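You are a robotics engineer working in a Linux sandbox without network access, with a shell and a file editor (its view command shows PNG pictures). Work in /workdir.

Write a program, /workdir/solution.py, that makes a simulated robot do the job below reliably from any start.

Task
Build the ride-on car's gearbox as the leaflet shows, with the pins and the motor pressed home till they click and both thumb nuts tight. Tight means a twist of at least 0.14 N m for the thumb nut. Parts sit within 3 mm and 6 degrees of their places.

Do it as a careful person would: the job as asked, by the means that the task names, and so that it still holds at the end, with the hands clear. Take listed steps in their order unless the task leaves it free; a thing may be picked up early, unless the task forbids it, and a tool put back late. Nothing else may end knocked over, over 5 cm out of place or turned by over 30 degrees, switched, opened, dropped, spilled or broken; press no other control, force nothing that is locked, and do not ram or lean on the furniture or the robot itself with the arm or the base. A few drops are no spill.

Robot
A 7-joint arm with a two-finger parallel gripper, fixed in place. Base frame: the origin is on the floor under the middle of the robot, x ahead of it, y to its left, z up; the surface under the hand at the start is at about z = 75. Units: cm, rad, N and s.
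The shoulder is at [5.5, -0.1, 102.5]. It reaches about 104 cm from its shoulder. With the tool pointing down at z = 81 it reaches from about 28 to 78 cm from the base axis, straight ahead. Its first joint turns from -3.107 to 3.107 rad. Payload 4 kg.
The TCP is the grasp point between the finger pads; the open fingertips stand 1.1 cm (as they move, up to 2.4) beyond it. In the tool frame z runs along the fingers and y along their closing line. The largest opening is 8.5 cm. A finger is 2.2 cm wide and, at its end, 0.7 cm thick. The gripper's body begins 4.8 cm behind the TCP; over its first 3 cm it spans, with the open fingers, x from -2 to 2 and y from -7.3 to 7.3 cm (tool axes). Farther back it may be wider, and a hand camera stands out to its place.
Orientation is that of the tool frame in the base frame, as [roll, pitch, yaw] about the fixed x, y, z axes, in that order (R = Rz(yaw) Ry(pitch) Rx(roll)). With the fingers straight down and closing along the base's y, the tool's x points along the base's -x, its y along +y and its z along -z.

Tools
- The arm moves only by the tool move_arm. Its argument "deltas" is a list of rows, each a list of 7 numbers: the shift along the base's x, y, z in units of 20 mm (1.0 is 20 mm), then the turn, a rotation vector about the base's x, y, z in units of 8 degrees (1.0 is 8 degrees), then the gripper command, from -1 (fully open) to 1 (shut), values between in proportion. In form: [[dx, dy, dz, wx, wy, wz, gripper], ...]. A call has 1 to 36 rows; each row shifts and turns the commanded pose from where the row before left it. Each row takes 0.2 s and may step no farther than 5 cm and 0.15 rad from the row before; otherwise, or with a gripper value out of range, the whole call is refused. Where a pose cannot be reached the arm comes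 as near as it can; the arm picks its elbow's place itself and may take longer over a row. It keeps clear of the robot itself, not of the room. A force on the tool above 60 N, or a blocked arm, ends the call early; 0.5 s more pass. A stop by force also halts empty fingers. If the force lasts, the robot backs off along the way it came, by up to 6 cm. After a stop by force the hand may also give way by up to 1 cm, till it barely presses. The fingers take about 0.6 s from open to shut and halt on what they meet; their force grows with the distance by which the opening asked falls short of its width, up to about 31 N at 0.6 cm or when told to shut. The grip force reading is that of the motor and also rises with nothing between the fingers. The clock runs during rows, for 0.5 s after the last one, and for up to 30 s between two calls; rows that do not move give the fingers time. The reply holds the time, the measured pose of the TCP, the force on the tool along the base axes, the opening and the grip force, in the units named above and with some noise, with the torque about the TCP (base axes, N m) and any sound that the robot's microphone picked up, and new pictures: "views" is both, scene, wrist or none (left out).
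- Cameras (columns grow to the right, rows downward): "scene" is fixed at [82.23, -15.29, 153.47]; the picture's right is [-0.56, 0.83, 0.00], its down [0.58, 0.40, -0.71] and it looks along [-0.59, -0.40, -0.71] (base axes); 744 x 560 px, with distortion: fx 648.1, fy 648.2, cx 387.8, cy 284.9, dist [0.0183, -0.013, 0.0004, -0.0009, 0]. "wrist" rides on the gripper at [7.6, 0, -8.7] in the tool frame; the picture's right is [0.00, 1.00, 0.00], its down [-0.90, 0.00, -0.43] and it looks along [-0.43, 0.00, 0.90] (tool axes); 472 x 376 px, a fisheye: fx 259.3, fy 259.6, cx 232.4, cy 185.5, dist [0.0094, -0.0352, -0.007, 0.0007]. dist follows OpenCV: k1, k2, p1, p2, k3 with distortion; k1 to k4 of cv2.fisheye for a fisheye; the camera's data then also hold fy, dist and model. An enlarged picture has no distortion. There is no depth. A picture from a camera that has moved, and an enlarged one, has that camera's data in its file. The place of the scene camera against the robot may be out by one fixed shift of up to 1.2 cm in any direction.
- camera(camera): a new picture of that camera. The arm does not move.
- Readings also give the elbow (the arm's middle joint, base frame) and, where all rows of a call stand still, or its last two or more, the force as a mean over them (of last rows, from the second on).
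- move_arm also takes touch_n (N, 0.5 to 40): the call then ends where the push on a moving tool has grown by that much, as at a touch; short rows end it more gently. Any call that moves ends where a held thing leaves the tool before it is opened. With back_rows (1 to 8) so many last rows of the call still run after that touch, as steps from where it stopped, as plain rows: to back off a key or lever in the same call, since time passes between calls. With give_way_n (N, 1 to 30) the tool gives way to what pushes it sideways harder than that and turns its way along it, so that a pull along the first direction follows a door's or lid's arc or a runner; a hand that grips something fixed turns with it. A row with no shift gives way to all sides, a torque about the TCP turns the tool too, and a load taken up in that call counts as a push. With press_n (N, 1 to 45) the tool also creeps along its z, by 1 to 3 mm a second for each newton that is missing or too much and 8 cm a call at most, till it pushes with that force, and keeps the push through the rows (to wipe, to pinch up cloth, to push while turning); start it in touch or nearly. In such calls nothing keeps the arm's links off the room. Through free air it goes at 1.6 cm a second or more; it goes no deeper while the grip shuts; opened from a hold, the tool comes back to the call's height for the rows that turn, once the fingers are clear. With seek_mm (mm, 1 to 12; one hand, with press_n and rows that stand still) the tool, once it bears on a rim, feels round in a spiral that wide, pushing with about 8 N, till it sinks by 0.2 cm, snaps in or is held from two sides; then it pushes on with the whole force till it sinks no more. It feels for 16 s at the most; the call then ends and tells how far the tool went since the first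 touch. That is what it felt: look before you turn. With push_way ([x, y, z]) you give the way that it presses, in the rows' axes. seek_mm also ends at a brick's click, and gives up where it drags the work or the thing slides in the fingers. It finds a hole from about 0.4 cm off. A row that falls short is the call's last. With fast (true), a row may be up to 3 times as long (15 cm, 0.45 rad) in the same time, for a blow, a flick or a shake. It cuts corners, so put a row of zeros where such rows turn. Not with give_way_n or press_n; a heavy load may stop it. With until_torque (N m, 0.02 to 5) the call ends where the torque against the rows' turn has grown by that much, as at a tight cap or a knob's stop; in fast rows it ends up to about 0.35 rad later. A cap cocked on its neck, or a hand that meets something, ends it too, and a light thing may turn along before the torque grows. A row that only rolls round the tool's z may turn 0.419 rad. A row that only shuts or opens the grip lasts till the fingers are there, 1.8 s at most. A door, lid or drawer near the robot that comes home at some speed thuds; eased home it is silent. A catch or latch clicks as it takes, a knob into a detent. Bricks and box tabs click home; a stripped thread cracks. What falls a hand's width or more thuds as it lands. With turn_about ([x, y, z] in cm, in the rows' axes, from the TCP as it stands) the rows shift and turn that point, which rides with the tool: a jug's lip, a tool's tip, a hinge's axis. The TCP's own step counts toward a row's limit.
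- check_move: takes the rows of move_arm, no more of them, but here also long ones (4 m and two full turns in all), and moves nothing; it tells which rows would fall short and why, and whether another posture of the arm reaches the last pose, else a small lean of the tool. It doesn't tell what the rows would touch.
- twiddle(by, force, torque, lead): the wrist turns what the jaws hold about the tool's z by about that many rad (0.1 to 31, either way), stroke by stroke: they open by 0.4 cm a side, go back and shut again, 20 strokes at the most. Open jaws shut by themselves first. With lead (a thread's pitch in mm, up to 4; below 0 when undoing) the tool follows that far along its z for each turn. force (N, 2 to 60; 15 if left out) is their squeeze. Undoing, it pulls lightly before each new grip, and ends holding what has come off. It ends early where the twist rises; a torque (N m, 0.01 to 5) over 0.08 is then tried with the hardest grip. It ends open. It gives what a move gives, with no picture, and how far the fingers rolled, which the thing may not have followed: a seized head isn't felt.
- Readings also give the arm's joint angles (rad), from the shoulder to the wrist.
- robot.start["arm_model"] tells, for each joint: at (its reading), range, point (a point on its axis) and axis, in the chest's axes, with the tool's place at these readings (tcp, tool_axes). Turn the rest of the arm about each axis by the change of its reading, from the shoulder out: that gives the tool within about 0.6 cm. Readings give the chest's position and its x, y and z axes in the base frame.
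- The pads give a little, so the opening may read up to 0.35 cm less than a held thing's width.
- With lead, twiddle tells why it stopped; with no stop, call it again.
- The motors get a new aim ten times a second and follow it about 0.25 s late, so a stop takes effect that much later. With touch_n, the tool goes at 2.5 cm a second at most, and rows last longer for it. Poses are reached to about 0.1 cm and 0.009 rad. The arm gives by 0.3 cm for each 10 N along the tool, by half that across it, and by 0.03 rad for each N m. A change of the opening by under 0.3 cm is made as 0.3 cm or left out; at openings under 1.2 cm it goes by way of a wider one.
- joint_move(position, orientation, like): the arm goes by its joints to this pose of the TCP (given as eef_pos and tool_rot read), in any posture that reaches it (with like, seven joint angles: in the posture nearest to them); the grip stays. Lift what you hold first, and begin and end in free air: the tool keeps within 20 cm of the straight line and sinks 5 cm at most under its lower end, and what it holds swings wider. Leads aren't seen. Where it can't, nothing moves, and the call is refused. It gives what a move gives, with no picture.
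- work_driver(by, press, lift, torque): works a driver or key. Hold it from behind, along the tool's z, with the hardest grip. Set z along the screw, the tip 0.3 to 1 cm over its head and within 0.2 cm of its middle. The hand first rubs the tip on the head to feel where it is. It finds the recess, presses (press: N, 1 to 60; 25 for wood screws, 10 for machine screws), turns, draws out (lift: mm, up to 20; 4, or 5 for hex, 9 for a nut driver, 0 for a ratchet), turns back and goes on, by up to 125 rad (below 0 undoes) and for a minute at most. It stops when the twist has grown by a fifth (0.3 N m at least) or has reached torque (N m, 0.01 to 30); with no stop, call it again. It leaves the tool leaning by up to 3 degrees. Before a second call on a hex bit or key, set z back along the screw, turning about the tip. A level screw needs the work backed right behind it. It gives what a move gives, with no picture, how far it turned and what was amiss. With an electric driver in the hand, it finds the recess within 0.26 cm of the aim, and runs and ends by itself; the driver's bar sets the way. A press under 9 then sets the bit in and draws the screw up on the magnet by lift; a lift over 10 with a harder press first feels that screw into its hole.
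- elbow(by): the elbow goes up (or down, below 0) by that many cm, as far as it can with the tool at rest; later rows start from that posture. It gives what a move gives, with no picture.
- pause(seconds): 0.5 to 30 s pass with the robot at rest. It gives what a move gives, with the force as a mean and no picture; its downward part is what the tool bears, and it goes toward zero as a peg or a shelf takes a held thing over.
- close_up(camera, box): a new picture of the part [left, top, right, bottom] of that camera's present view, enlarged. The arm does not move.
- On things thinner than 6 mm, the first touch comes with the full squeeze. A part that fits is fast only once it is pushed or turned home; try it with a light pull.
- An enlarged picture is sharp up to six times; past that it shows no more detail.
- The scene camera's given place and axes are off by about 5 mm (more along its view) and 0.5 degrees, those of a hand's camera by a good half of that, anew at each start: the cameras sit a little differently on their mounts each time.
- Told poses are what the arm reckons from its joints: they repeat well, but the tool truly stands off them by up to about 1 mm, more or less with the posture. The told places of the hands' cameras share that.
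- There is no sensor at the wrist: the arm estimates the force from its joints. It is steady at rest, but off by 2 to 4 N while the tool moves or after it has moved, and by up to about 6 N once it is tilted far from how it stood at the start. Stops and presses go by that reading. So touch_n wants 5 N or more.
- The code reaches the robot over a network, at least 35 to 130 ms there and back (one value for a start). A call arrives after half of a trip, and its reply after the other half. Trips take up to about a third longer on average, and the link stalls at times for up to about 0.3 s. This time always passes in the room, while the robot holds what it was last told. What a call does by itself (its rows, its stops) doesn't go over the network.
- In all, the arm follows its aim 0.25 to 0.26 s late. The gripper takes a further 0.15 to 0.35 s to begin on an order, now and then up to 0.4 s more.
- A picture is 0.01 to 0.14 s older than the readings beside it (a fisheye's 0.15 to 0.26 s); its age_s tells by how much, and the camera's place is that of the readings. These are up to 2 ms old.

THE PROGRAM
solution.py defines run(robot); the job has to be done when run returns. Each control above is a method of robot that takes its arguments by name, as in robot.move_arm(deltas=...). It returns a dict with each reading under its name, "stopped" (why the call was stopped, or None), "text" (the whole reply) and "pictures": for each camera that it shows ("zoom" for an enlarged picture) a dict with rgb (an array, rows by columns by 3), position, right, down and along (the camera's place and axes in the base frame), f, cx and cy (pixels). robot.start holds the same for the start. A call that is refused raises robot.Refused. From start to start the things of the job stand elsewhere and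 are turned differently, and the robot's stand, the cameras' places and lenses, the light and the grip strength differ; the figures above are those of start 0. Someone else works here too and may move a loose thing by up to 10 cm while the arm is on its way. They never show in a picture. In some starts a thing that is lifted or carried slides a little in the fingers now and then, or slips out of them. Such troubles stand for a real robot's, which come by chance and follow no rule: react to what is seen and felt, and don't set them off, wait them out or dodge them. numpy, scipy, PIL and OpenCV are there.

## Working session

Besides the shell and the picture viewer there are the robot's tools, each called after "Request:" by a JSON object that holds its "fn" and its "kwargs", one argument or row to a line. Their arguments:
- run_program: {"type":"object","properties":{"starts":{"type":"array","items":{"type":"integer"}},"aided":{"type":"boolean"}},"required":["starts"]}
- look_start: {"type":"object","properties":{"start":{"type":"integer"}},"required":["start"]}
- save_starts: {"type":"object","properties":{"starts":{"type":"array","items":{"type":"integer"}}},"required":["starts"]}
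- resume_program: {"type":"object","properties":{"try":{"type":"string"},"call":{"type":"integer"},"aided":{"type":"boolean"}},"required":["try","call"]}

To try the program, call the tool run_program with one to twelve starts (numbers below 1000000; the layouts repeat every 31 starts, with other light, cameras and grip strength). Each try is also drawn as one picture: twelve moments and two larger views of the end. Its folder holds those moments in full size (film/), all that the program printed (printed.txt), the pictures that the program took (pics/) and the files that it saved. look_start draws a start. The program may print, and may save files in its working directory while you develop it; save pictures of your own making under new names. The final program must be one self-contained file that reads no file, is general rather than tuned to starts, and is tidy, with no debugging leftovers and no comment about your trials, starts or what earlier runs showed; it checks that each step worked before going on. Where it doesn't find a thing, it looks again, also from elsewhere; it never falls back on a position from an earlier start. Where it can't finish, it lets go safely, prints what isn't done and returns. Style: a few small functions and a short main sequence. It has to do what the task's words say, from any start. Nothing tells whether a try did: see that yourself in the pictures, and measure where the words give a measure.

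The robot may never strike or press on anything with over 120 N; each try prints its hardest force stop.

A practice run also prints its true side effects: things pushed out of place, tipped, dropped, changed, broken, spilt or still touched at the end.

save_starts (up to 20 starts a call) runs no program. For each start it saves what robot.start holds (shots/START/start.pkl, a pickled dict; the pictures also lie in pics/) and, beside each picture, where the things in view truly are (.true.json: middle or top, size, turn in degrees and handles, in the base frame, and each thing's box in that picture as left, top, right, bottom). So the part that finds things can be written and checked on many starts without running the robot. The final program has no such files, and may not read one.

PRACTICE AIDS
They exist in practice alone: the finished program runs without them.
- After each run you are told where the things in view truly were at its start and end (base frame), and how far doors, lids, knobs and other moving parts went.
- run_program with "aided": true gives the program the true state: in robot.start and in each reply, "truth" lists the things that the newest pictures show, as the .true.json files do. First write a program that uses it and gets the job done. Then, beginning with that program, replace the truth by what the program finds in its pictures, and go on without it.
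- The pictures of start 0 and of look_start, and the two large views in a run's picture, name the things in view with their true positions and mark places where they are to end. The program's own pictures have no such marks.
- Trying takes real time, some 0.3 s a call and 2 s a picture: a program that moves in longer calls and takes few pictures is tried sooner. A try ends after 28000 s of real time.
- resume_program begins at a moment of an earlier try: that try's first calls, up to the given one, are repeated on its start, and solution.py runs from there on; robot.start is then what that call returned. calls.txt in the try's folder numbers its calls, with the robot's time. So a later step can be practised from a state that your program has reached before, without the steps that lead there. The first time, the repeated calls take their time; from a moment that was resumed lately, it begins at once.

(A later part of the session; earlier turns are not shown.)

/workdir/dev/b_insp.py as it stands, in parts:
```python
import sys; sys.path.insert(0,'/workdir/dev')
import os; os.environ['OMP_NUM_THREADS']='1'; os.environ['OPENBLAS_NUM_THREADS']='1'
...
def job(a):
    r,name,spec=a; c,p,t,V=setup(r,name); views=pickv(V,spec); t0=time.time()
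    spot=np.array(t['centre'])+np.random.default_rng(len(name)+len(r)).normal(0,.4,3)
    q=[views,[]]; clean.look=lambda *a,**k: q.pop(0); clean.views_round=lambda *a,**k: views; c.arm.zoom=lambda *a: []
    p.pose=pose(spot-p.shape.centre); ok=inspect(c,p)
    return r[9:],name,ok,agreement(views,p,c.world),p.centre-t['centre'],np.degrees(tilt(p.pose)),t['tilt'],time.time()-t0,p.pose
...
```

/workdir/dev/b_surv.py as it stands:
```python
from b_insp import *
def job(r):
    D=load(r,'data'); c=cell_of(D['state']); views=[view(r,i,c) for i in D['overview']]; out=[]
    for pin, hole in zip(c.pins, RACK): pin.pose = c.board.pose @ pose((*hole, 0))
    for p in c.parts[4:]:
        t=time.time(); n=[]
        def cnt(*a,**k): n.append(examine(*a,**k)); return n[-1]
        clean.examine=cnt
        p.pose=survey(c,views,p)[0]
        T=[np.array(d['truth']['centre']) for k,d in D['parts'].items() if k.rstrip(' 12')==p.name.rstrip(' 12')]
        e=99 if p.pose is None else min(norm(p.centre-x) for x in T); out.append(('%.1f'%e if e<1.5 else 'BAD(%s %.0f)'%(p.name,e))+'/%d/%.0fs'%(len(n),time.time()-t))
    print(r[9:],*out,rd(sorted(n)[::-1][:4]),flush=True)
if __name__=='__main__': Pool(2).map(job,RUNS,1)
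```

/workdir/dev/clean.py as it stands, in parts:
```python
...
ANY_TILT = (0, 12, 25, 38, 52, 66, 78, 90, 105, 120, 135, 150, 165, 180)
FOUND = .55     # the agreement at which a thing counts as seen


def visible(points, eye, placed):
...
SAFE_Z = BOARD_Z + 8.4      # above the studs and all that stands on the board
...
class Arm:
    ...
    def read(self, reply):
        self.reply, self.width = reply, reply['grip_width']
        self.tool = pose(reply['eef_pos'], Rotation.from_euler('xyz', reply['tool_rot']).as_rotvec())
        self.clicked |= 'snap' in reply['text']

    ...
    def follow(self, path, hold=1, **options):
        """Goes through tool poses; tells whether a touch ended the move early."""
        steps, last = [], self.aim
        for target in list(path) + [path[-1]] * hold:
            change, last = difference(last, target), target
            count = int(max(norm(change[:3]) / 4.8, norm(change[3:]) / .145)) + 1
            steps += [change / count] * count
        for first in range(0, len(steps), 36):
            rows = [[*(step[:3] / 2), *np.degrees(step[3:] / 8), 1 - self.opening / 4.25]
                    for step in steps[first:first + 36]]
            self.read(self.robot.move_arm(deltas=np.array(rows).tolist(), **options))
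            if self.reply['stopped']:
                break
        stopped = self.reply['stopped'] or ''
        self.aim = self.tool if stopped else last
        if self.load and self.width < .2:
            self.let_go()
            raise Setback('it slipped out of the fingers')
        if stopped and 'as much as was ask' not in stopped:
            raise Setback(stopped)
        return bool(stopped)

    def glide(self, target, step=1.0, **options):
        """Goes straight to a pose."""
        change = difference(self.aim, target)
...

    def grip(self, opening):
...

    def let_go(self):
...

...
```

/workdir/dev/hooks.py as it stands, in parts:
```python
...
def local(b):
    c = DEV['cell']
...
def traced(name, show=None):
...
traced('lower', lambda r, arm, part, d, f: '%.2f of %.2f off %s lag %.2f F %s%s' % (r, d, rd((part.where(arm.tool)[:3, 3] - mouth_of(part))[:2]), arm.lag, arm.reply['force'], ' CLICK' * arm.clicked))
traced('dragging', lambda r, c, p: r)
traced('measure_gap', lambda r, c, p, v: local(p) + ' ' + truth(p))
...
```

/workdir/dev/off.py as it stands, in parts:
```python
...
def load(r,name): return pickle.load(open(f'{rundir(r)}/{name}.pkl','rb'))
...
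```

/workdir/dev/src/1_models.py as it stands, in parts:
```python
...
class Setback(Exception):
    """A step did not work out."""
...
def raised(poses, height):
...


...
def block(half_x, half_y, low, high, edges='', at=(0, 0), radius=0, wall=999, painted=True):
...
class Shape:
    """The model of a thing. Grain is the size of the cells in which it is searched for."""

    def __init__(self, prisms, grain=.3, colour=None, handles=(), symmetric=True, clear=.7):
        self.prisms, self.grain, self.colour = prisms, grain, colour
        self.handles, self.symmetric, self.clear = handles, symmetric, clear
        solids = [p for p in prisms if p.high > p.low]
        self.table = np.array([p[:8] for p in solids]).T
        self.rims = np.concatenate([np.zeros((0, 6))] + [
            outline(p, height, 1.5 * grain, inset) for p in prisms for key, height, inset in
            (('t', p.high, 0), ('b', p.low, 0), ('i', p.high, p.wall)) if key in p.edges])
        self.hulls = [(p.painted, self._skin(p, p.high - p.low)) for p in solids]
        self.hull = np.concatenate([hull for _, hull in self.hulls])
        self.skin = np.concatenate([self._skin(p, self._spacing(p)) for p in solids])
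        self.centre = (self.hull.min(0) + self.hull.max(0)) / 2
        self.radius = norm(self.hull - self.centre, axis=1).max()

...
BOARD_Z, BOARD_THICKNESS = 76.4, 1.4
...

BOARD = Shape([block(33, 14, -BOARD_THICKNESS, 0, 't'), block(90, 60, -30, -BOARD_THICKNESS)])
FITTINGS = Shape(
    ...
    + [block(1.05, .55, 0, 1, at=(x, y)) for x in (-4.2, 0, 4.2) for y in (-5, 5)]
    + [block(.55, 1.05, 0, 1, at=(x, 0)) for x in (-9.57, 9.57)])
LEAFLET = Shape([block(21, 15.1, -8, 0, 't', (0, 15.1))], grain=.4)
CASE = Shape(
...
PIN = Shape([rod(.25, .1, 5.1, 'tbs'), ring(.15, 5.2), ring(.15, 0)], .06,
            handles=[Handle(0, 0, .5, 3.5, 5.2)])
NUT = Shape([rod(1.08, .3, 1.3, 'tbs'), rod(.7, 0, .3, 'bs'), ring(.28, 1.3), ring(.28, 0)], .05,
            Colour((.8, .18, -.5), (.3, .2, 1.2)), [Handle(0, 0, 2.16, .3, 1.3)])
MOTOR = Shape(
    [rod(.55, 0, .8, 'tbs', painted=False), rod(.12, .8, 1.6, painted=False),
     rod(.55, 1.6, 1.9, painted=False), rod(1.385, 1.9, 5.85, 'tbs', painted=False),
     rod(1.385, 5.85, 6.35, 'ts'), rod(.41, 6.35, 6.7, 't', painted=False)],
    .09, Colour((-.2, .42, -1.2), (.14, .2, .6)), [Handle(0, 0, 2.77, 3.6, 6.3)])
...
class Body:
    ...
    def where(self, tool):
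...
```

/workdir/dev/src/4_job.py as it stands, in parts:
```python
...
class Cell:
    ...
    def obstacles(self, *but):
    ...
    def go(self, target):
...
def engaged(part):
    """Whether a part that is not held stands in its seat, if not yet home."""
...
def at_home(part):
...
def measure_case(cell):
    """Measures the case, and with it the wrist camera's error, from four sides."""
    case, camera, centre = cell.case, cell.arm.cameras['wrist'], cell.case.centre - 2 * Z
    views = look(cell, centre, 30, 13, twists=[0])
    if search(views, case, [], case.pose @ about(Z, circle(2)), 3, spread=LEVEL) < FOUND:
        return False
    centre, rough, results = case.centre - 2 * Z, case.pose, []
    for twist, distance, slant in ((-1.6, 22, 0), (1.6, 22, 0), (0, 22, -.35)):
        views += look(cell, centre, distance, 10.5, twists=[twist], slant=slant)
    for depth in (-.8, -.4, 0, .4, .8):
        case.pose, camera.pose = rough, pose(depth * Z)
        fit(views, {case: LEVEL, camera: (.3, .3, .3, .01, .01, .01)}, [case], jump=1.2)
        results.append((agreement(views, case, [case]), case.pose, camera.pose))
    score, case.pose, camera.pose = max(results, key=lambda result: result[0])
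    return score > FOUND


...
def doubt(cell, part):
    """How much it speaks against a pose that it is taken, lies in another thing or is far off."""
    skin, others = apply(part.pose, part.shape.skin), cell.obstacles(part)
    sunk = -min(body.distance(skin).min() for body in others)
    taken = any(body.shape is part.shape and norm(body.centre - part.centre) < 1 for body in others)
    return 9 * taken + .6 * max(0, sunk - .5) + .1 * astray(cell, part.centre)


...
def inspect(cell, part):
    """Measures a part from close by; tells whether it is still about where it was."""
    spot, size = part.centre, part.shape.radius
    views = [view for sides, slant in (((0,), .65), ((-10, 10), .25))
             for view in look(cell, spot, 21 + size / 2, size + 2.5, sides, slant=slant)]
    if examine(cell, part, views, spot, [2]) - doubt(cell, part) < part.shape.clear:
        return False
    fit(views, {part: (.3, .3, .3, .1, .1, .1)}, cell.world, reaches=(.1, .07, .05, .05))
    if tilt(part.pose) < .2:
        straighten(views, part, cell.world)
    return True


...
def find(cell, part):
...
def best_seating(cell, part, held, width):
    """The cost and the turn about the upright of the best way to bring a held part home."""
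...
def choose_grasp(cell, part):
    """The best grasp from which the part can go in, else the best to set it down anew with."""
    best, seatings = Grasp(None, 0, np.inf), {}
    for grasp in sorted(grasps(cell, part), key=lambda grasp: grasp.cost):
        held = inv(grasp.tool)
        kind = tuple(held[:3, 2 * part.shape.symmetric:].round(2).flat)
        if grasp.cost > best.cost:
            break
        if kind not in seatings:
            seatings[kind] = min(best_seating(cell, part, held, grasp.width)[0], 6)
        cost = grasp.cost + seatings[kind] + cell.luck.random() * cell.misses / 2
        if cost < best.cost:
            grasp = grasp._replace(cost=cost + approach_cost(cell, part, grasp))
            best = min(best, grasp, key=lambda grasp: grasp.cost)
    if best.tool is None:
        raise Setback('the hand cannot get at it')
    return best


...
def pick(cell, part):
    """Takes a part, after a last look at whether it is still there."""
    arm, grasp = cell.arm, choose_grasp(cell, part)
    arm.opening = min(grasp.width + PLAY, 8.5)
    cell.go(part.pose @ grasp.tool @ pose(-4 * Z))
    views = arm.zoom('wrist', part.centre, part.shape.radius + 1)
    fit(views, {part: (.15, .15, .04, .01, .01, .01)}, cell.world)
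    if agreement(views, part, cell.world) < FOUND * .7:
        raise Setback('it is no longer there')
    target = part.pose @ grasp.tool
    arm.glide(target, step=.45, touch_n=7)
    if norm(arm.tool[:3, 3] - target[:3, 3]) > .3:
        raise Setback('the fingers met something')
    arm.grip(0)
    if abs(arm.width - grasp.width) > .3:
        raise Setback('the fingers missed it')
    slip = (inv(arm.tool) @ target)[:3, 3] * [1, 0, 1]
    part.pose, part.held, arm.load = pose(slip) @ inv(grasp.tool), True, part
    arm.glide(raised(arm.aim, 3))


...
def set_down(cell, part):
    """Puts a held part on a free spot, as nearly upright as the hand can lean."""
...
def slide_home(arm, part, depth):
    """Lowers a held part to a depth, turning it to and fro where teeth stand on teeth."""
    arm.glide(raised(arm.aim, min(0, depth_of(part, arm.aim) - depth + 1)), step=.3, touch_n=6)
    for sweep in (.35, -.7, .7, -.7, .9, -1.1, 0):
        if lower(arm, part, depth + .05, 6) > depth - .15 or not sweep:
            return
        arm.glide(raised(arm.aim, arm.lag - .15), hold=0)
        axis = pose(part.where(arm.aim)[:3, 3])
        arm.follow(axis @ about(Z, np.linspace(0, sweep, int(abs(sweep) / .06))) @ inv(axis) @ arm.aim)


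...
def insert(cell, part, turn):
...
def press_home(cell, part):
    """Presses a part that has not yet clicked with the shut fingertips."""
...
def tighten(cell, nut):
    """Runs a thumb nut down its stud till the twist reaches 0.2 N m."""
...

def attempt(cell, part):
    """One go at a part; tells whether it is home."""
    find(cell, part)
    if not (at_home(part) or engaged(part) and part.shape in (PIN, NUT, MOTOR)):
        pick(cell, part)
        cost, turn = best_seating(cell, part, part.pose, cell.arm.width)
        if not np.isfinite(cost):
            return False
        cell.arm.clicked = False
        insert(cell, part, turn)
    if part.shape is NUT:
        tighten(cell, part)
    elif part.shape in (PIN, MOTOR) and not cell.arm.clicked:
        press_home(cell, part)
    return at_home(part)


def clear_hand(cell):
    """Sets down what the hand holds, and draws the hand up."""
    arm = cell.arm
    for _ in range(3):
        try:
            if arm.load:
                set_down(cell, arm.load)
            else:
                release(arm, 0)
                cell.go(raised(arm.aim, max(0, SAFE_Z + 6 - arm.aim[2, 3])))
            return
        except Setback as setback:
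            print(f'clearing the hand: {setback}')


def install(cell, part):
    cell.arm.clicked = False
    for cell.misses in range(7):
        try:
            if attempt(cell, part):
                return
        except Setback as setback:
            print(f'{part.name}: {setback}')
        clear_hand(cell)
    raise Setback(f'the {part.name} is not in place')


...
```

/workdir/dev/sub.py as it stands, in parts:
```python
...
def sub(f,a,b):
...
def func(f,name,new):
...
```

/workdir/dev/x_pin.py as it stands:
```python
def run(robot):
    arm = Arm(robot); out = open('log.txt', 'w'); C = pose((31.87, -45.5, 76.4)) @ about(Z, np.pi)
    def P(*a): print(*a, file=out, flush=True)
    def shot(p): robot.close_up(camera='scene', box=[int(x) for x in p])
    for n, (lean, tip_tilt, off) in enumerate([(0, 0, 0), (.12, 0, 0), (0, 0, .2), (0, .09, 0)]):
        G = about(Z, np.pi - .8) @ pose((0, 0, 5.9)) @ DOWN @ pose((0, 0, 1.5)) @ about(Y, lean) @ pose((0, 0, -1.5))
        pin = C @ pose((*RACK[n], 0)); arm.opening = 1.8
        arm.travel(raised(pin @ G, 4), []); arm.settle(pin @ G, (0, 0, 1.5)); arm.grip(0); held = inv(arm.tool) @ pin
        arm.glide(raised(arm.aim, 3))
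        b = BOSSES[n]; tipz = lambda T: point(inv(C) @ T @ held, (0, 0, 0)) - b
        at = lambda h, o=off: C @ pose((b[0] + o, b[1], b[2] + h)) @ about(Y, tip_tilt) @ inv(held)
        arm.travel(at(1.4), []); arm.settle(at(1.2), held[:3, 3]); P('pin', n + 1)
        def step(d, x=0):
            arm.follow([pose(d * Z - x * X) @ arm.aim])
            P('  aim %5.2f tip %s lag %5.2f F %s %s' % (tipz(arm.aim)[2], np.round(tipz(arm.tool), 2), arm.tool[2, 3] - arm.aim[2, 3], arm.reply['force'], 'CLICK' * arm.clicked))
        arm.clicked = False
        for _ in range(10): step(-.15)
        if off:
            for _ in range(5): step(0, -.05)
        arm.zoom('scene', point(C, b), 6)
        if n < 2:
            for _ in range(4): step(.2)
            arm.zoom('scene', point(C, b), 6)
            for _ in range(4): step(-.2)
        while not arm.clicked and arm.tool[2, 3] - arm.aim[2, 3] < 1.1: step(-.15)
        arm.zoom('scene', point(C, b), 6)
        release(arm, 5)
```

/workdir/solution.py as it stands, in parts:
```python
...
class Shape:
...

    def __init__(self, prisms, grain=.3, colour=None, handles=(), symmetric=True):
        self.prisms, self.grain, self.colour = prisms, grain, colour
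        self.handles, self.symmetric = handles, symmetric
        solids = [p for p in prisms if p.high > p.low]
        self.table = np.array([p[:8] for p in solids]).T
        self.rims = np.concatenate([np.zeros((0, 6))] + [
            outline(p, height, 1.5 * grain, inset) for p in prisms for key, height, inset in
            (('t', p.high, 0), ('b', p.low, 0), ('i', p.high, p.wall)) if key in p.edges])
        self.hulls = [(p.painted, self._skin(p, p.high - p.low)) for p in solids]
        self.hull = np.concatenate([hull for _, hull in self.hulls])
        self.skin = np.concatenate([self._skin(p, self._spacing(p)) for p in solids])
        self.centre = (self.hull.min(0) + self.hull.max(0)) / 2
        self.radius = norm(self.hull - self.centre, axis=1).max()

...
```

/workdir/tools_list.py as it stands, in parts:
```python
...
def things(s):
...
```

```bash
cd /workdir/dev; cat > /tmp/e.py <<'E'
import sys; sys.path.insert(0,'/workdir/dev')
from sub import *
sub(J,"< part.shape.clear:","< PLAIN:")
sub(M,"        self.handles, self.symmetric, self.clear = handles, symmetric, clear\n","        self.handles, self.symmetric = handles, symmetric\n")
sub(M,"handles=(), symmetric=True, clear=.7):","handles=(), symmetric=True):")
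sub(V,"counts as seen\n","counts as seen\nPLAIN = .68     # and at which a close inspection leaves no doubt\n")
sub(J,"part.shape.skin), cell.obstacles(part)\n","part.shape.skin), cell.obstacles(part, part.seat.base)\n")
sub(M,"    + [block(.55, 1.05, 0, 1, at=(x, 0)) for x in (-9.57, 9.57)])","    + [block(.55, 1.05, 0, 1, at=(x, 0)) for x in (-9.57, 9.57)])\nCLUTTER = Shape([block(50, 10, -BOARD_THICKNESS, 2.5, at=(0, 32.5))])")
sub(M,"CLUTTER = Shape([block(50, 10, -BOARD_THICKNESS, 2.5, at=(0, 32.5))])","")
sub(M,"BOARD = Shape([block(33, 14, -BOARD_THICKNESS, 0, 't'), block(90, 60, -30, -BOARD_THICKNESS)])","""# The board comes with the table under it and a strip behind it that is left to other things.
BOARD = Shape([block(33, 14, -BOARD_THICKNESS, 0, 't'), block(90, 60, -30, -BOARD_THICKNESS),
               block(24, 10, -BOARD_THICKNESS, 2.2, at=(-28, 33))])""")
s=open(M).read().replace("9.57)])\n\nLEAFLET","9.57)])\nLEAFLET"); open(M,'w').write(s)
sub(A,"""        if self.load and self.width < .2:
            self.let_go()
""","""        if self.load and (self.width < .2 or 'left the tool' in stopped):
            self.let_go(fall=self.load.where(self.tool)[2, 3] - BOARD_Z)
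""")
func(A,'let_go','''    def let_go(self, fall=0):
        self.load.pose, self.load.held, self.load = raised(self.load.where(self.tool), -fall), False, None
''')
sub(J,"< FOUND * .7:\n        raise Setback('it is no longer","< FOUND:\n        raise Setback('it is no longer")
sub(J,"    for sweep in (.35, -.7, .7, -.7, .9, -1.1, 0):","    for sweep in (.35, -.7, .7, -.7, .9, -1.1) * (part.shape.symmetric and part.shape is not NUT) + (0,):")
func(J,'attempt','''def attempt(cell, part):
    """One go at a part; tells whether it is home."""
    if not part.held:
        find(cell, part)
        if not (at_home(part) or engaged(part) and part.shape in (PIN, NUT, MOTOR)):
            pick(cell, part)
    if part.held:
        cost, turn = best_seating(cell, part, part.pose, cell.arm.width)
        if not np.isfinite(cost):
            set_down(cell, part)
            return False
        cell.arm.clicked = False
        insert(cell, part, turn)
    if part.shape is NUT:
        tighten(cell, part)
    elif part.shape in (PIN, MOTOR) and not cell.arm.clicked:
        press_home(cell, part)
    return at_home(part)
''')
func(J,'clear_hand','''def clear_hand(cell, keep=False):
    """Draws the hand up, after setting down what it holds unless that is to be kept."""
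    arm = cell.arm
    for _ in range(3):
        try:
            if not arm.load:
                arm.glide(raised(arm.aim, arm.lag), hold=0)
                arm.grip(arm.width + .8)
            elif not keep:
                set_down(cell, arm.load)
            cell.go(raised(arm.aim, max(0, SAFE_Z + 6 - arm.aim[2, 3])))
            return
        except Setback as setback:
            print(f'clearing the hand: {setback}')
''')
sub(J,"""            print(f'{part.name}: {setback}')
        clear_hand(cell)
""","""            print(f'{part.name}: {setback}')
        clear_hand(cell, keep=part.shape is PIN or cell.misses % 2 == 0)
""")
sub(J,"range(7):\n        try:","range(10):\n        try:")
sub(J,"cell.luck.random() * cell.misses / 2","cell.luck.random() * cell.misses / 3")
sub(H,"traced('dragging'","traced('find', lambda r, c, p: local(p))\ntraced('dragging'")
sub(H,"traced('find', lambda r, c, p: local(p))\n","")
E
python3 /tmp/e.py; grep -n "BOARD = " -B2 -A9 src/1_models.py | head -20; sed -i "s/q=\[views,\[\]\]/q=[views,[]]/" b_insp.py; sed -i 's/p.pose=survey(c,views,p)\[0\]/p.pose=survey(c,views,p)[0]/' b_surv.py; time python3 b_surv.py
```

```text
238-
239-# The board comes with the table under it and a strip behind it that is left to other things.
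240:BOARD = Shape([block(33, 14, -BOARD_THICKNESS, 0, 't'), block(90, 60, -30, -BOARD_THICKNESS),
241-               block(24, 10, -BOARD_THICKNESS, 2.2, at=(-28, 33))])
242-FITTINGS = Shape(
243-    [block(6.2, 1.15, 0, 1.35, 't', (-21.2, -6.2)), rod(1.9, 0, 2.8, 'ts', (8.8, 10))]
244-    + [rod(.25, 0, 1.5, at=(x, y)) for x in (16.3, 26.3) for y in (-7, 7)]
245-    + [block(1.05, .55, 0, 1, at=(x, y)) for x in (-4.2, 0, 4.2) for y in (-5, 5)]
246-    + [block(.55, 1.05, 0, 1, at=(x, 0)) for x in (-9.57, 9.57)])
247-LEAFLET = Shape([block(21, 15.1, -8, 0, 't', (0, 15.1))], grain=.4)
248-CASE = Shape(
249-    [block(9, 4.4, 0, 2.13, 'tbi', radius=3.06, wall=.31), block(8.8, 4.2, 0, .3, radius=2.9)]
0 0.1/1/2s 0.2/1/2s 0.1/1/2s 0.7/1/2s 0.0/1/2s 0.6/1/1s 0.3/1/3s 0.2/1/6s [1.47]
11 0.1/1/2s 0.1/1/2s 0.1/1/2s 0.6/1/2s 0.0/1/2s 0.3/1/3s 0.6/1/2s 0.1/6/22s [0.88, 0.76, 0.71, 0.61]
13 1.2/1/2s 0.2/1/2s 0.2/1/2s 0.0/1/2s 0.2/1/2s 0.4/1/2s 0.7/1/2s 0.1/3/14s [1.22, 0.56, 0.38]
15 1.2/1/2s 0.1/1/2s 0.2/1/2s 0.1/1/2s 0.2/1/2s 0.5/2/4s 0.5/1/2s 0.1/1/5s [1.56]
2 1.4/1/2s 0.0/1/2s 1.0/1/2s 0.1/1/2s 0.1/1/2s 0.3/1/2s 0.4/1/2s 0.1/1/6s [1.53]
19 1.1/1/2s 0.4/1/2s 0.2/1/2s 0.3/1/2s 0.1/1/2s 0.5/1/2s 0.5/1/2s BAD(motor 19)/6/29s [0.83, 0.79, 0.7, 0.58]
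3 1.3/1/2s 0.3/1/2s 0.6/1/3s 0.4/1/2s 0.1/1/2s 0.1/1/2s 0.4/1/2s 0.2/2/8s [1.19, 0.9]
6 1.3/1/2s 0.3/1/2s 0.2/1/3s 0.3/1/2s 0.7/1/2s 0.2/1/3s 0.6/1/3s 0.2/2/11s [1.41, 0.47]
5 1.4/1/2s 0.1/1/2s 0.3/1/2s 0.5/1/3s 0.3/1/2s 0.3/1/2s 0.5/1/3s BAD(motor 32)/6/31s [0.93, 0.85, 0.64, 0.58]
7 0.6/1/2s 0.1/1/2s 0.2/1/2s 0.7/1/2s 0.1/1/2s 0.2/1/2s 0.2/1/2s 0.1/2/9s [1.32, 0.86]
8 0.1/1/2s 0.1/1/3s 0.4/1/2s 1.0/1/2s 0.1/1/2s 0.1/1/3s 0.2/1/3s 0.1/2/8s [1.22, 0.78]
9 1.2/1/2s 0.2/1/2s 0.1/1/3s 0.3/1/3s 0.2/1/2s 0.3/1/1s 0.0/1/2s 0.1/1/6s [1.23]
real	3m2.217s
user	5m42.682s
sys	0m1.132s
```

```bash
cd /workdir; wc -l dev/src/*.py; cat dev/src/1_models.py
```

```text
  298 dev/src/1_models.py
  290 dev/src/2_vision.py
  206 dev/src/3_arm.py
  621 dev/src/4_job.py
 1415 total
"""Builds the ride-on car's gearbox: four pins, four gears, cover, two thumb nuts, motor.

Each thing is modelled as a few rounded prisms. That one model gives the edges to match in
the pictures, tells what hides what, and keeps the hand clear of it.
Units are cm, rad and N. Poses are 4x4 matrices, in the base frame unless said otherwise.
"""
from collections import namedtuple
from functools import lru_cache

import cv2
import numpy as np
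from numpy.lib.stride_tricks import sliding_window_view
from numpy.linalg import inv, norm
from scipy.spatial.transform import Rotation


class Setback(Exception):
    """A step did not work out."""


# ---------------------------------------------------------------- poses

X, Y, Z = np.eye(3)


def pose(position=(0, 0, 0), turn=(0, 0, 0)):
    """Poses from positions and rotation vectors."""
    position, turn = np.broadcast_arrays(np.asarray(position, float), np.asarray(turn, float))
    poses = np.tile(np.eye(4), position.shape[:-1] + (1, 1))
    rotations = Rotation.from_rotvec(turn.reshape(-1, 3).copy()).as_matrix()
    poses[..., :3, :3] = rotations.reshape(position.shape + (3,))
    poses[..., :3, 3] = position
    return poses


def about(axis, angles):
    return pose(turn=np.multiply.outer(angles, axis))


def apply(poses, points):
    return points @ np.swapaxes(poses[..., :3, :3], -1, -2) + poses[..., None, :3, 3]


def point(poses, local):
    return poses[..., :3, :3] @ np.asarray(local, float) + poses[..., :3, 3]


def difference(start, end):
    """The shift and the rotation vector that lead from one pose to another."""
    turn = Rotation.from_matrix(end[:3, :3] @ start[:3, :3].T).as_rotvec()
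    return np.r_[end[:3, 3] - start[:3, 3], turn]


def nudged(start, step):
    """The pose shifted by step[:3] and turned about its own origin by step[3:]."""
    end = pose(turn=step[3:]) @ start
    end[:3, 3] = start[:3, 3] + step[:3]
    return end


def raised(poses, height):
    return pose(np.multiply.outer(height, Z)) @ poses


def tilt(poses):
    """The angle between a pose's z and the upright."""
    return np.arccos(np.clip(poses[..., 2, 2], -1, 1))


def swing(start, end):
    """The rotation vector of the shortest turn between two unit vectors."""
    axis = np.cross(start, end)
    sine = norm(axis, axis=-1, keepdims=True)
    return axis / (sine + 1e-12) * np.arctan2(sine, np.sum(start * end, -1, keepdims=True))


def grid(*axes):
    return np.stack(np.meshgrid(*axes, indexing='ij'), -1).reshape(-1, len(axes))


def circle(count):
    return np.arange(count) * 2 * np.pi / count


DOWN = about(X, np.pi)


# ---------------------------------------------------------------- shapes

# A rectangle grown by a radius, standing from low to high. Its edges name the lines that
# show in pictures: top, bottom, sides, inner top. Painted ones have the shape's colour.
Prism = namedtuple('Prism', 'x y half_x half_y radius low high wall edges painted')
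# Where the pads may close on a part, and from which headings round its axis.
Handle = namedtuple('Handle', 'x y width low high headings cost', defaults=(circle(24), 0))
# Log red/green, log blue/green and log brightness, less those of the board's wood.
Colour = namedtuple('Colour', 'mean spread')


def rod(radius, low, high, edges='', at=(0, 0), wall=999, painted=True):
    return Prism(*at, 0, 0, radius, low, high, wall, edges, painted)


def block(half_x, half_y, low, high, edges='', at=(0, 0), radius=0, wall=999, painted=True):
    return Prism(*at, half_x - radius, half_y - radius, radius, low, high, wall, edges, painted)


def ring(radius, height, at=(0, 0)):
    return rod(radius, height, height, 't', at)


def outline(prism, height, spacing, inset=0):
    """Points round a prism at some height, each followed by its tangent."""
    radius, half = prism.radius - inset, np.array([prism.half_x, prism.half_y])
    count = 4 * max(3, round(np.pi / 2 * radius / spacing)) if radius else 0
    normals = np.exp(2j * np.pi * (np.arange(count) + .5) / max(count, 1))[:, None].view(float)
    pieces = [np.c_[np.sign(normals) * half + radius * normals, normals[:, ::-1] * [-1, 1]]]
    for along in np.eye(2)[half > 0]:
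        steps = np.linspace(-1, 1, int(2 * half @ along / spacing) + 2)[:, None] * half * along
        for side in (-1, 1):
            pieces.append(np.c_[steps + side * (half + radius) * along[::-1], 0 * steps + along])
    flat = np.concatenate(pieces)
    return np.insert(flat + [prism.x, prism.y, 0, 0], [2, 4], [height, 0], axis=1)


def flanks(prism, eye, spacing):
    """Points and tangents of the two upright lines that bound a prism as seen from the eye."""
    centre, half = np.array([prism.x, prism.y]), np.array([prism.half_x, prism.half_y])
    heights = np.arange(prism.low + spacing / 2, prism.high, spacing)[:, None]
    lines = []
    for side in (-1, 1):
        corner = centre
        for _ in range(2):
            way = eye[:2] - corner
            angle = np.arctan2(way[1], way[0]) + side * np.arccos(min(1, prism.radius / norm(way)))
            normal = np.array([np.cos(angle), np.sin(angle)])
            corner = centre + np.sign(normal) * half
        lines.append(np.r_[corner + prism.radius * normal, 0, Z] + heights * np.r_[Z, 0, 0, 0])
    return np.concatenate(lines)


class Shape:
    """The model of a thing. Grain is the size of the cells in which it is searched for."""

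    def __init__(self, prisms, grain=.3, colour=None, handles=(), symmetric=True):
        self.prisms, self.grain, self.colour = prisms, grain, colour
        self.handles, self.symmetric = handles, symmetric
        solids = [p for p in prisms if p.high > p.low]
        self.table = np.array([p[:8] for p in solids]).T
        self.rims = np.concatenate([np.zeros((0, 6))] + [
            outline(p, height, 1.5 * grain, inset) for p in prisms for key, height, inset in
            (('t', p.high, 0), ('b', p.low, 0), ('i', p.high, p.wall)) if key in p.edges])
        self.hulls = [(p.painted, self._skin(p, p.high - p.low)) for p in solids]
        self.hull = np.concatenate([hull for _, hull in self.hulls])
        self.skin = np.concatenate([self._skin(p, self._spacing(p)) for p in solids])
        self.centre = (self.hull.min(0) + self.hull.max(0)) / 2
        self.radius = norm(self.hull - self.centre, axis=1).max()

    @staticmethod
    def _spacing(prism):
        return max(.6, (min(prism.half_x, prism.half_y) + prism.radius) * .6)

    def _skin(self, prism, rise):
        heights = np.linspace(prism.low, prism.high, round((prism.high - prism.low) / rise + .49) + 1)
        return np.concatenate([outline(prism, z, self._spacing(prism))[:, :3] for z in heights])

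    def edges(self, eye):
        """Points and tangents of the lines to be expected from the eye, hidden ones too."""
        sides = [flanks(p, eye, 1.5 * self.grain) for p in self.prisms if 's' in p.edges]
        return np.concatenate([self.rims] + sides)

    def _section(self, x, y):
        """Signed distances from the prisms' outlines, for x and y taken from their middles."""
        half_x, half_y, radius = self.table[2:5]
        x, y = abs(x) - half_x, abs(y) - half_y
        return np.hypot(np.maximum(x, 0), np.maximum(y, 0)) + np.minimum(np.maximum(x, y), 0) - radius

    def distance(self, points):
        """The signed distance of points from the shape."""
        x, y, z = np.moveaxis(points, -1, 0)[..., None]
        low, high, wall = self.table[5:]
        across = self._section(x - self.table[0], y - self.table[1])
        across, along = np.maximum(across, -across - wall), np.maximum(low - z, z - high)
        outside = np.hypot(np.maximum(across, 0), np.maximum(along, 0))
        return (outside + np.minimum(np.maximum(across, along), 0)).min(-1)

    def hides(self, points, eye, skin=.015):
        """Which of the points the shape hides from the eye."""
        length = norm(eye - points, axis=1)[:, None]
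        dx, dy, dz = ((eye - points) / length + 1e-9).T[..., None]
        x, y, z = points.T[..., None]
        middle_x, middle_y, half_x, half_y, _, low, high, wall = self.table
        x, y = x - middle_x, y - middle_y
        levels = np.array([low + skin - z, high - skin - z]) / dz
        enter, leave = np.maximum(levels.min(0), 0), np.minimum(levels.max(0), length - 3)
        nearest = [((i * half_x - x) * dx + (j * half_y - y) * dy) / (dx * dx + dy * dy)
                   for i, j in ((0, 0), (1, 1), (1, -1), (-1, 1), (-1, -1))]
        steps = np.clip([enter, leave, *nearest], enter, leave)
        gaps = self._section(x + steps * dx, y + steps * dy)
        return ((enter < leave) & (gaps.min(0) < -skin) & (gaps.max(0) > skin - wall)).any(1)


def fingertip(opening):
    """How far the fingertips stand beyond the TCP."""
    return np.sqrt(5.712 ** 2 - (opening / 2 - .49) ** 2) - 3.27


@lru_cache(maxsize=None)
def hand_shape(opening):
    tip, half = fingertip(opening), opening / 2
    fingers = [prism for side in (-1, 1) for prism in (
        block(1.1, .35, tip - 3.75, tip, at=(0, side * (half + .35))),
        block(.8, .3, tip - 3.75, tip - .6, at=(0, side * (half + 1))),
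        block(1.6, 1.4, -3, tip - 3.75, at=(0, side * (half + 1.4))))]
    return Shape(fingers + [
        block(2, min(half + 4.6, 7.3), -4.8, -3, wall=3.6), block(2, 7, -7.8, -4.8),
        rod(3.8, -17, -7.8), block(1.5, 1.5, -11.5, -8.5, at=(8.2, 0)),
        block(1.4, 2.5, -12.5, -8, at=(-5.1, 0)), block(3.6, 4.5, -17, -14, at=(3.6, 0)),
        rod(4.7, -37, -17)])


def gear_shape(teeth, pinion, wheel, hub, top, colour):
    """A gear of module 1 mm: its pinion below, the wheel, and the hub on top."""
    pitch, (low, high) = teeth / 20, wheel
    prisms = [rod(pitch + .08, low, high, 'tb'), ring(pitch - .42, high), ring(max(.4 * pitch, .81), high),
              rod(hub, high, top, 'tbs'), ring(.27, top), ring(.27, 0)]
    prisms += [rod(pinion / 20 + .08, 0, low, 'bs')] if pinion else []
    handles = [Handle(0, 0, 2 * hub, high, top), Handle(0, 0, 2 * pitch + .2, low, high, cost=3)]
    return Shape(prisms, .03 * pitch + .03, colour, handles)


# The board, the case and the leaflet have their z = 0 on the board, and x toward the motor.
BOARD_Z, BOARD_THICKNESS = 76.4, 1.4
BOSSES = [(-4.7, 0, 1.2), (-.74, 1.061, 1.2), (1.8, -.717, 2.15), (4.337, .466, 3.08)]
STUDS = [(-1.6, -3.1), (2.4, 3.1)]
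RACK = [(x, -6.2) for x in (-16.1, -19.5, -22.9, -26.3)]
MOTOR_AXIS = (6.701, .05)
WOOD = (.17, -.36, 4.8)

# The board comes with the table under it and a strip behind it that is left to other things.
BOARD = Shape([block(33, 14, -BOARD_THICKNESS, 0, 't'), block(90, 60, -30, -BOARD_THICKNESS),
               block(24, 10, -BOARD_THICKNESS, 2.2, at=(-28, 33))])
FITTINGS = Shape(
    [block(6.2, 1.15, 0, 1.35, 't', (-21.2, -6.2)), rod(1.9, 0, 2.8, 'ts', (8.8, 10))]
    + [rod(.25, 0, 1.5, at=(x, y)) for x in (16.3, 26.3) for y in (-7, 7)]
    + [block(1.05, .55, 0, 1, at=(x, y)) for x in (-4.2, 0, 4.2) for y in (-5, 5)]
    + [block(.55, 1.05, 0, 1, at=(x, 0)) for x in (-9.57, 9.57)])
LEAFLET = Shape([block(21, 15.1, -8, 0, 't', (0, 15.1))], grain=.4)
CASE = Shape(
    [block(9, 4.4, 0, 2.13, 'tbi', radius=3.06, wall=.31), block(8.8, 4.2, 0, .3, radius=2.9)]
    + [prism for x, y, top in BOSSES for prism in (
        rod(.51, .3, top - .14, 'ts', (x, y)), ring(.262, top - .14, (x, y)))]
    + [prism for at in STUDS for prism in (
        rod(.465, .3, 5.55, 'ts', at), rod(.24, 5.55, 7.02, 's', at), ring(.155, 7.1, at))],
    .12, Colour((-.2, .39, -.3), (.09, .12, 1)), symmetric=False)
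COVER = Shape(
    [block(9, 4.4, 0, 3.62, 'tbs', radius=3.06), block(2.5, .55, 3.62, 4.85, 'tbs', (-.5, 0)),
     rod(1.69, 3.62, 4.62, 'tbsi', MOTOR_AXIS, wall=.254), ring(.71, 3.77, MOTOR_AXIS),
     rod(1.5, 3.62, 3.96, 'tb', (-5.5, 0))] + [ring(.28, 3.62, at) for at in STUDS],
    .15, Colour((-.12, .19, .2), (.06, .07, .8)),
    [Handle(-.5, 0, 1.2, 3.62, 4.85, circle(2)), Handle(-.5, 0, 5, 3.62, 4.85, circle(2) + np.pi / 2, 1.5),
     Handle(*MOTOR_AXIS, 3.38, 3.62, 4.62, cost=3)], symmetric=False)
PIN = Shape([rod(.25, .1, 5.1, 'tbs'), ring(.15, 5.2), ring(.15, 0)], .06,
            handles=[Handle(0, 0, .5, 3.5, 5.2)])
NUT = Shape([rod(1.08, .3, 1.3, 'tbs'), rod(.7, 0, .3, 'bs'), ring(.28, 1.3), ring(.28, 0)], .05,
            Colour((.8, .18, -.5), (.3, .2, 1.2)), [Handle(0, 0, 2.16, .3, 1.3)])
MOTOR = Shape(
    [rod(.55, 0, .8, 'tbs', painted=False), rod(.12, .8, 1.6, painted=False),
     rod(.55, 1.6, 1.9, painted=False), rod(1.385, 1.9, 5.85, 'tbs', painted=False),
     rod(1.385, 5.85, 6.35, 'ts'), rod(.41, 6.35, 6.7, 't', painted=False)],
    .09, Colour((-.2, .42, -1.2), (.14, .2, .6)), [Handle(0, 0, 2.77, 3.6, 6.3)])
GEARS = {
    'output gear': gear_shape(68, 0, (0, .8), 1.05, 2.0, Colour((-.15, .29, .5), (.07, .09, .6))),
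    'blue gear': gear_shape(50, 14, (.9, 1.7), .65, 2.6, Colour((-.6, .8, -.2), (.2, .25, 1.2))),
    'orange gear': gear_shape(44, 12, (.9, 1.7), .65, 2.6, Colour((.4, -.44, -.1), (.12, .22, 1.2))),
    'green gear': gear_shape(38, 12, (.9, 1.7), .65, 2.4, Colour((-.8, -.2, -.3), (.25, .25, 1.2)))}


class Body:
    """A thing in the room. Its pose is None till it is found, and in the tool frame while held."""

    def __init__(self, name, shape, seat=None, place=None):
        self.name, self.shape, self.seat, self.pose = name, shape, seat, place
        self.held = False

    def frame(self, tool):
        return tool if self.held else np.eye(4)

    def where(self, tool):
        return self.frame(tool) @ self.pose

    @property
    def centre(self):
        return point(self.pose, self.shape.centre)

    def distance(self, points):
        return self.shape.distance(apply(inv(self.pose), points))
```

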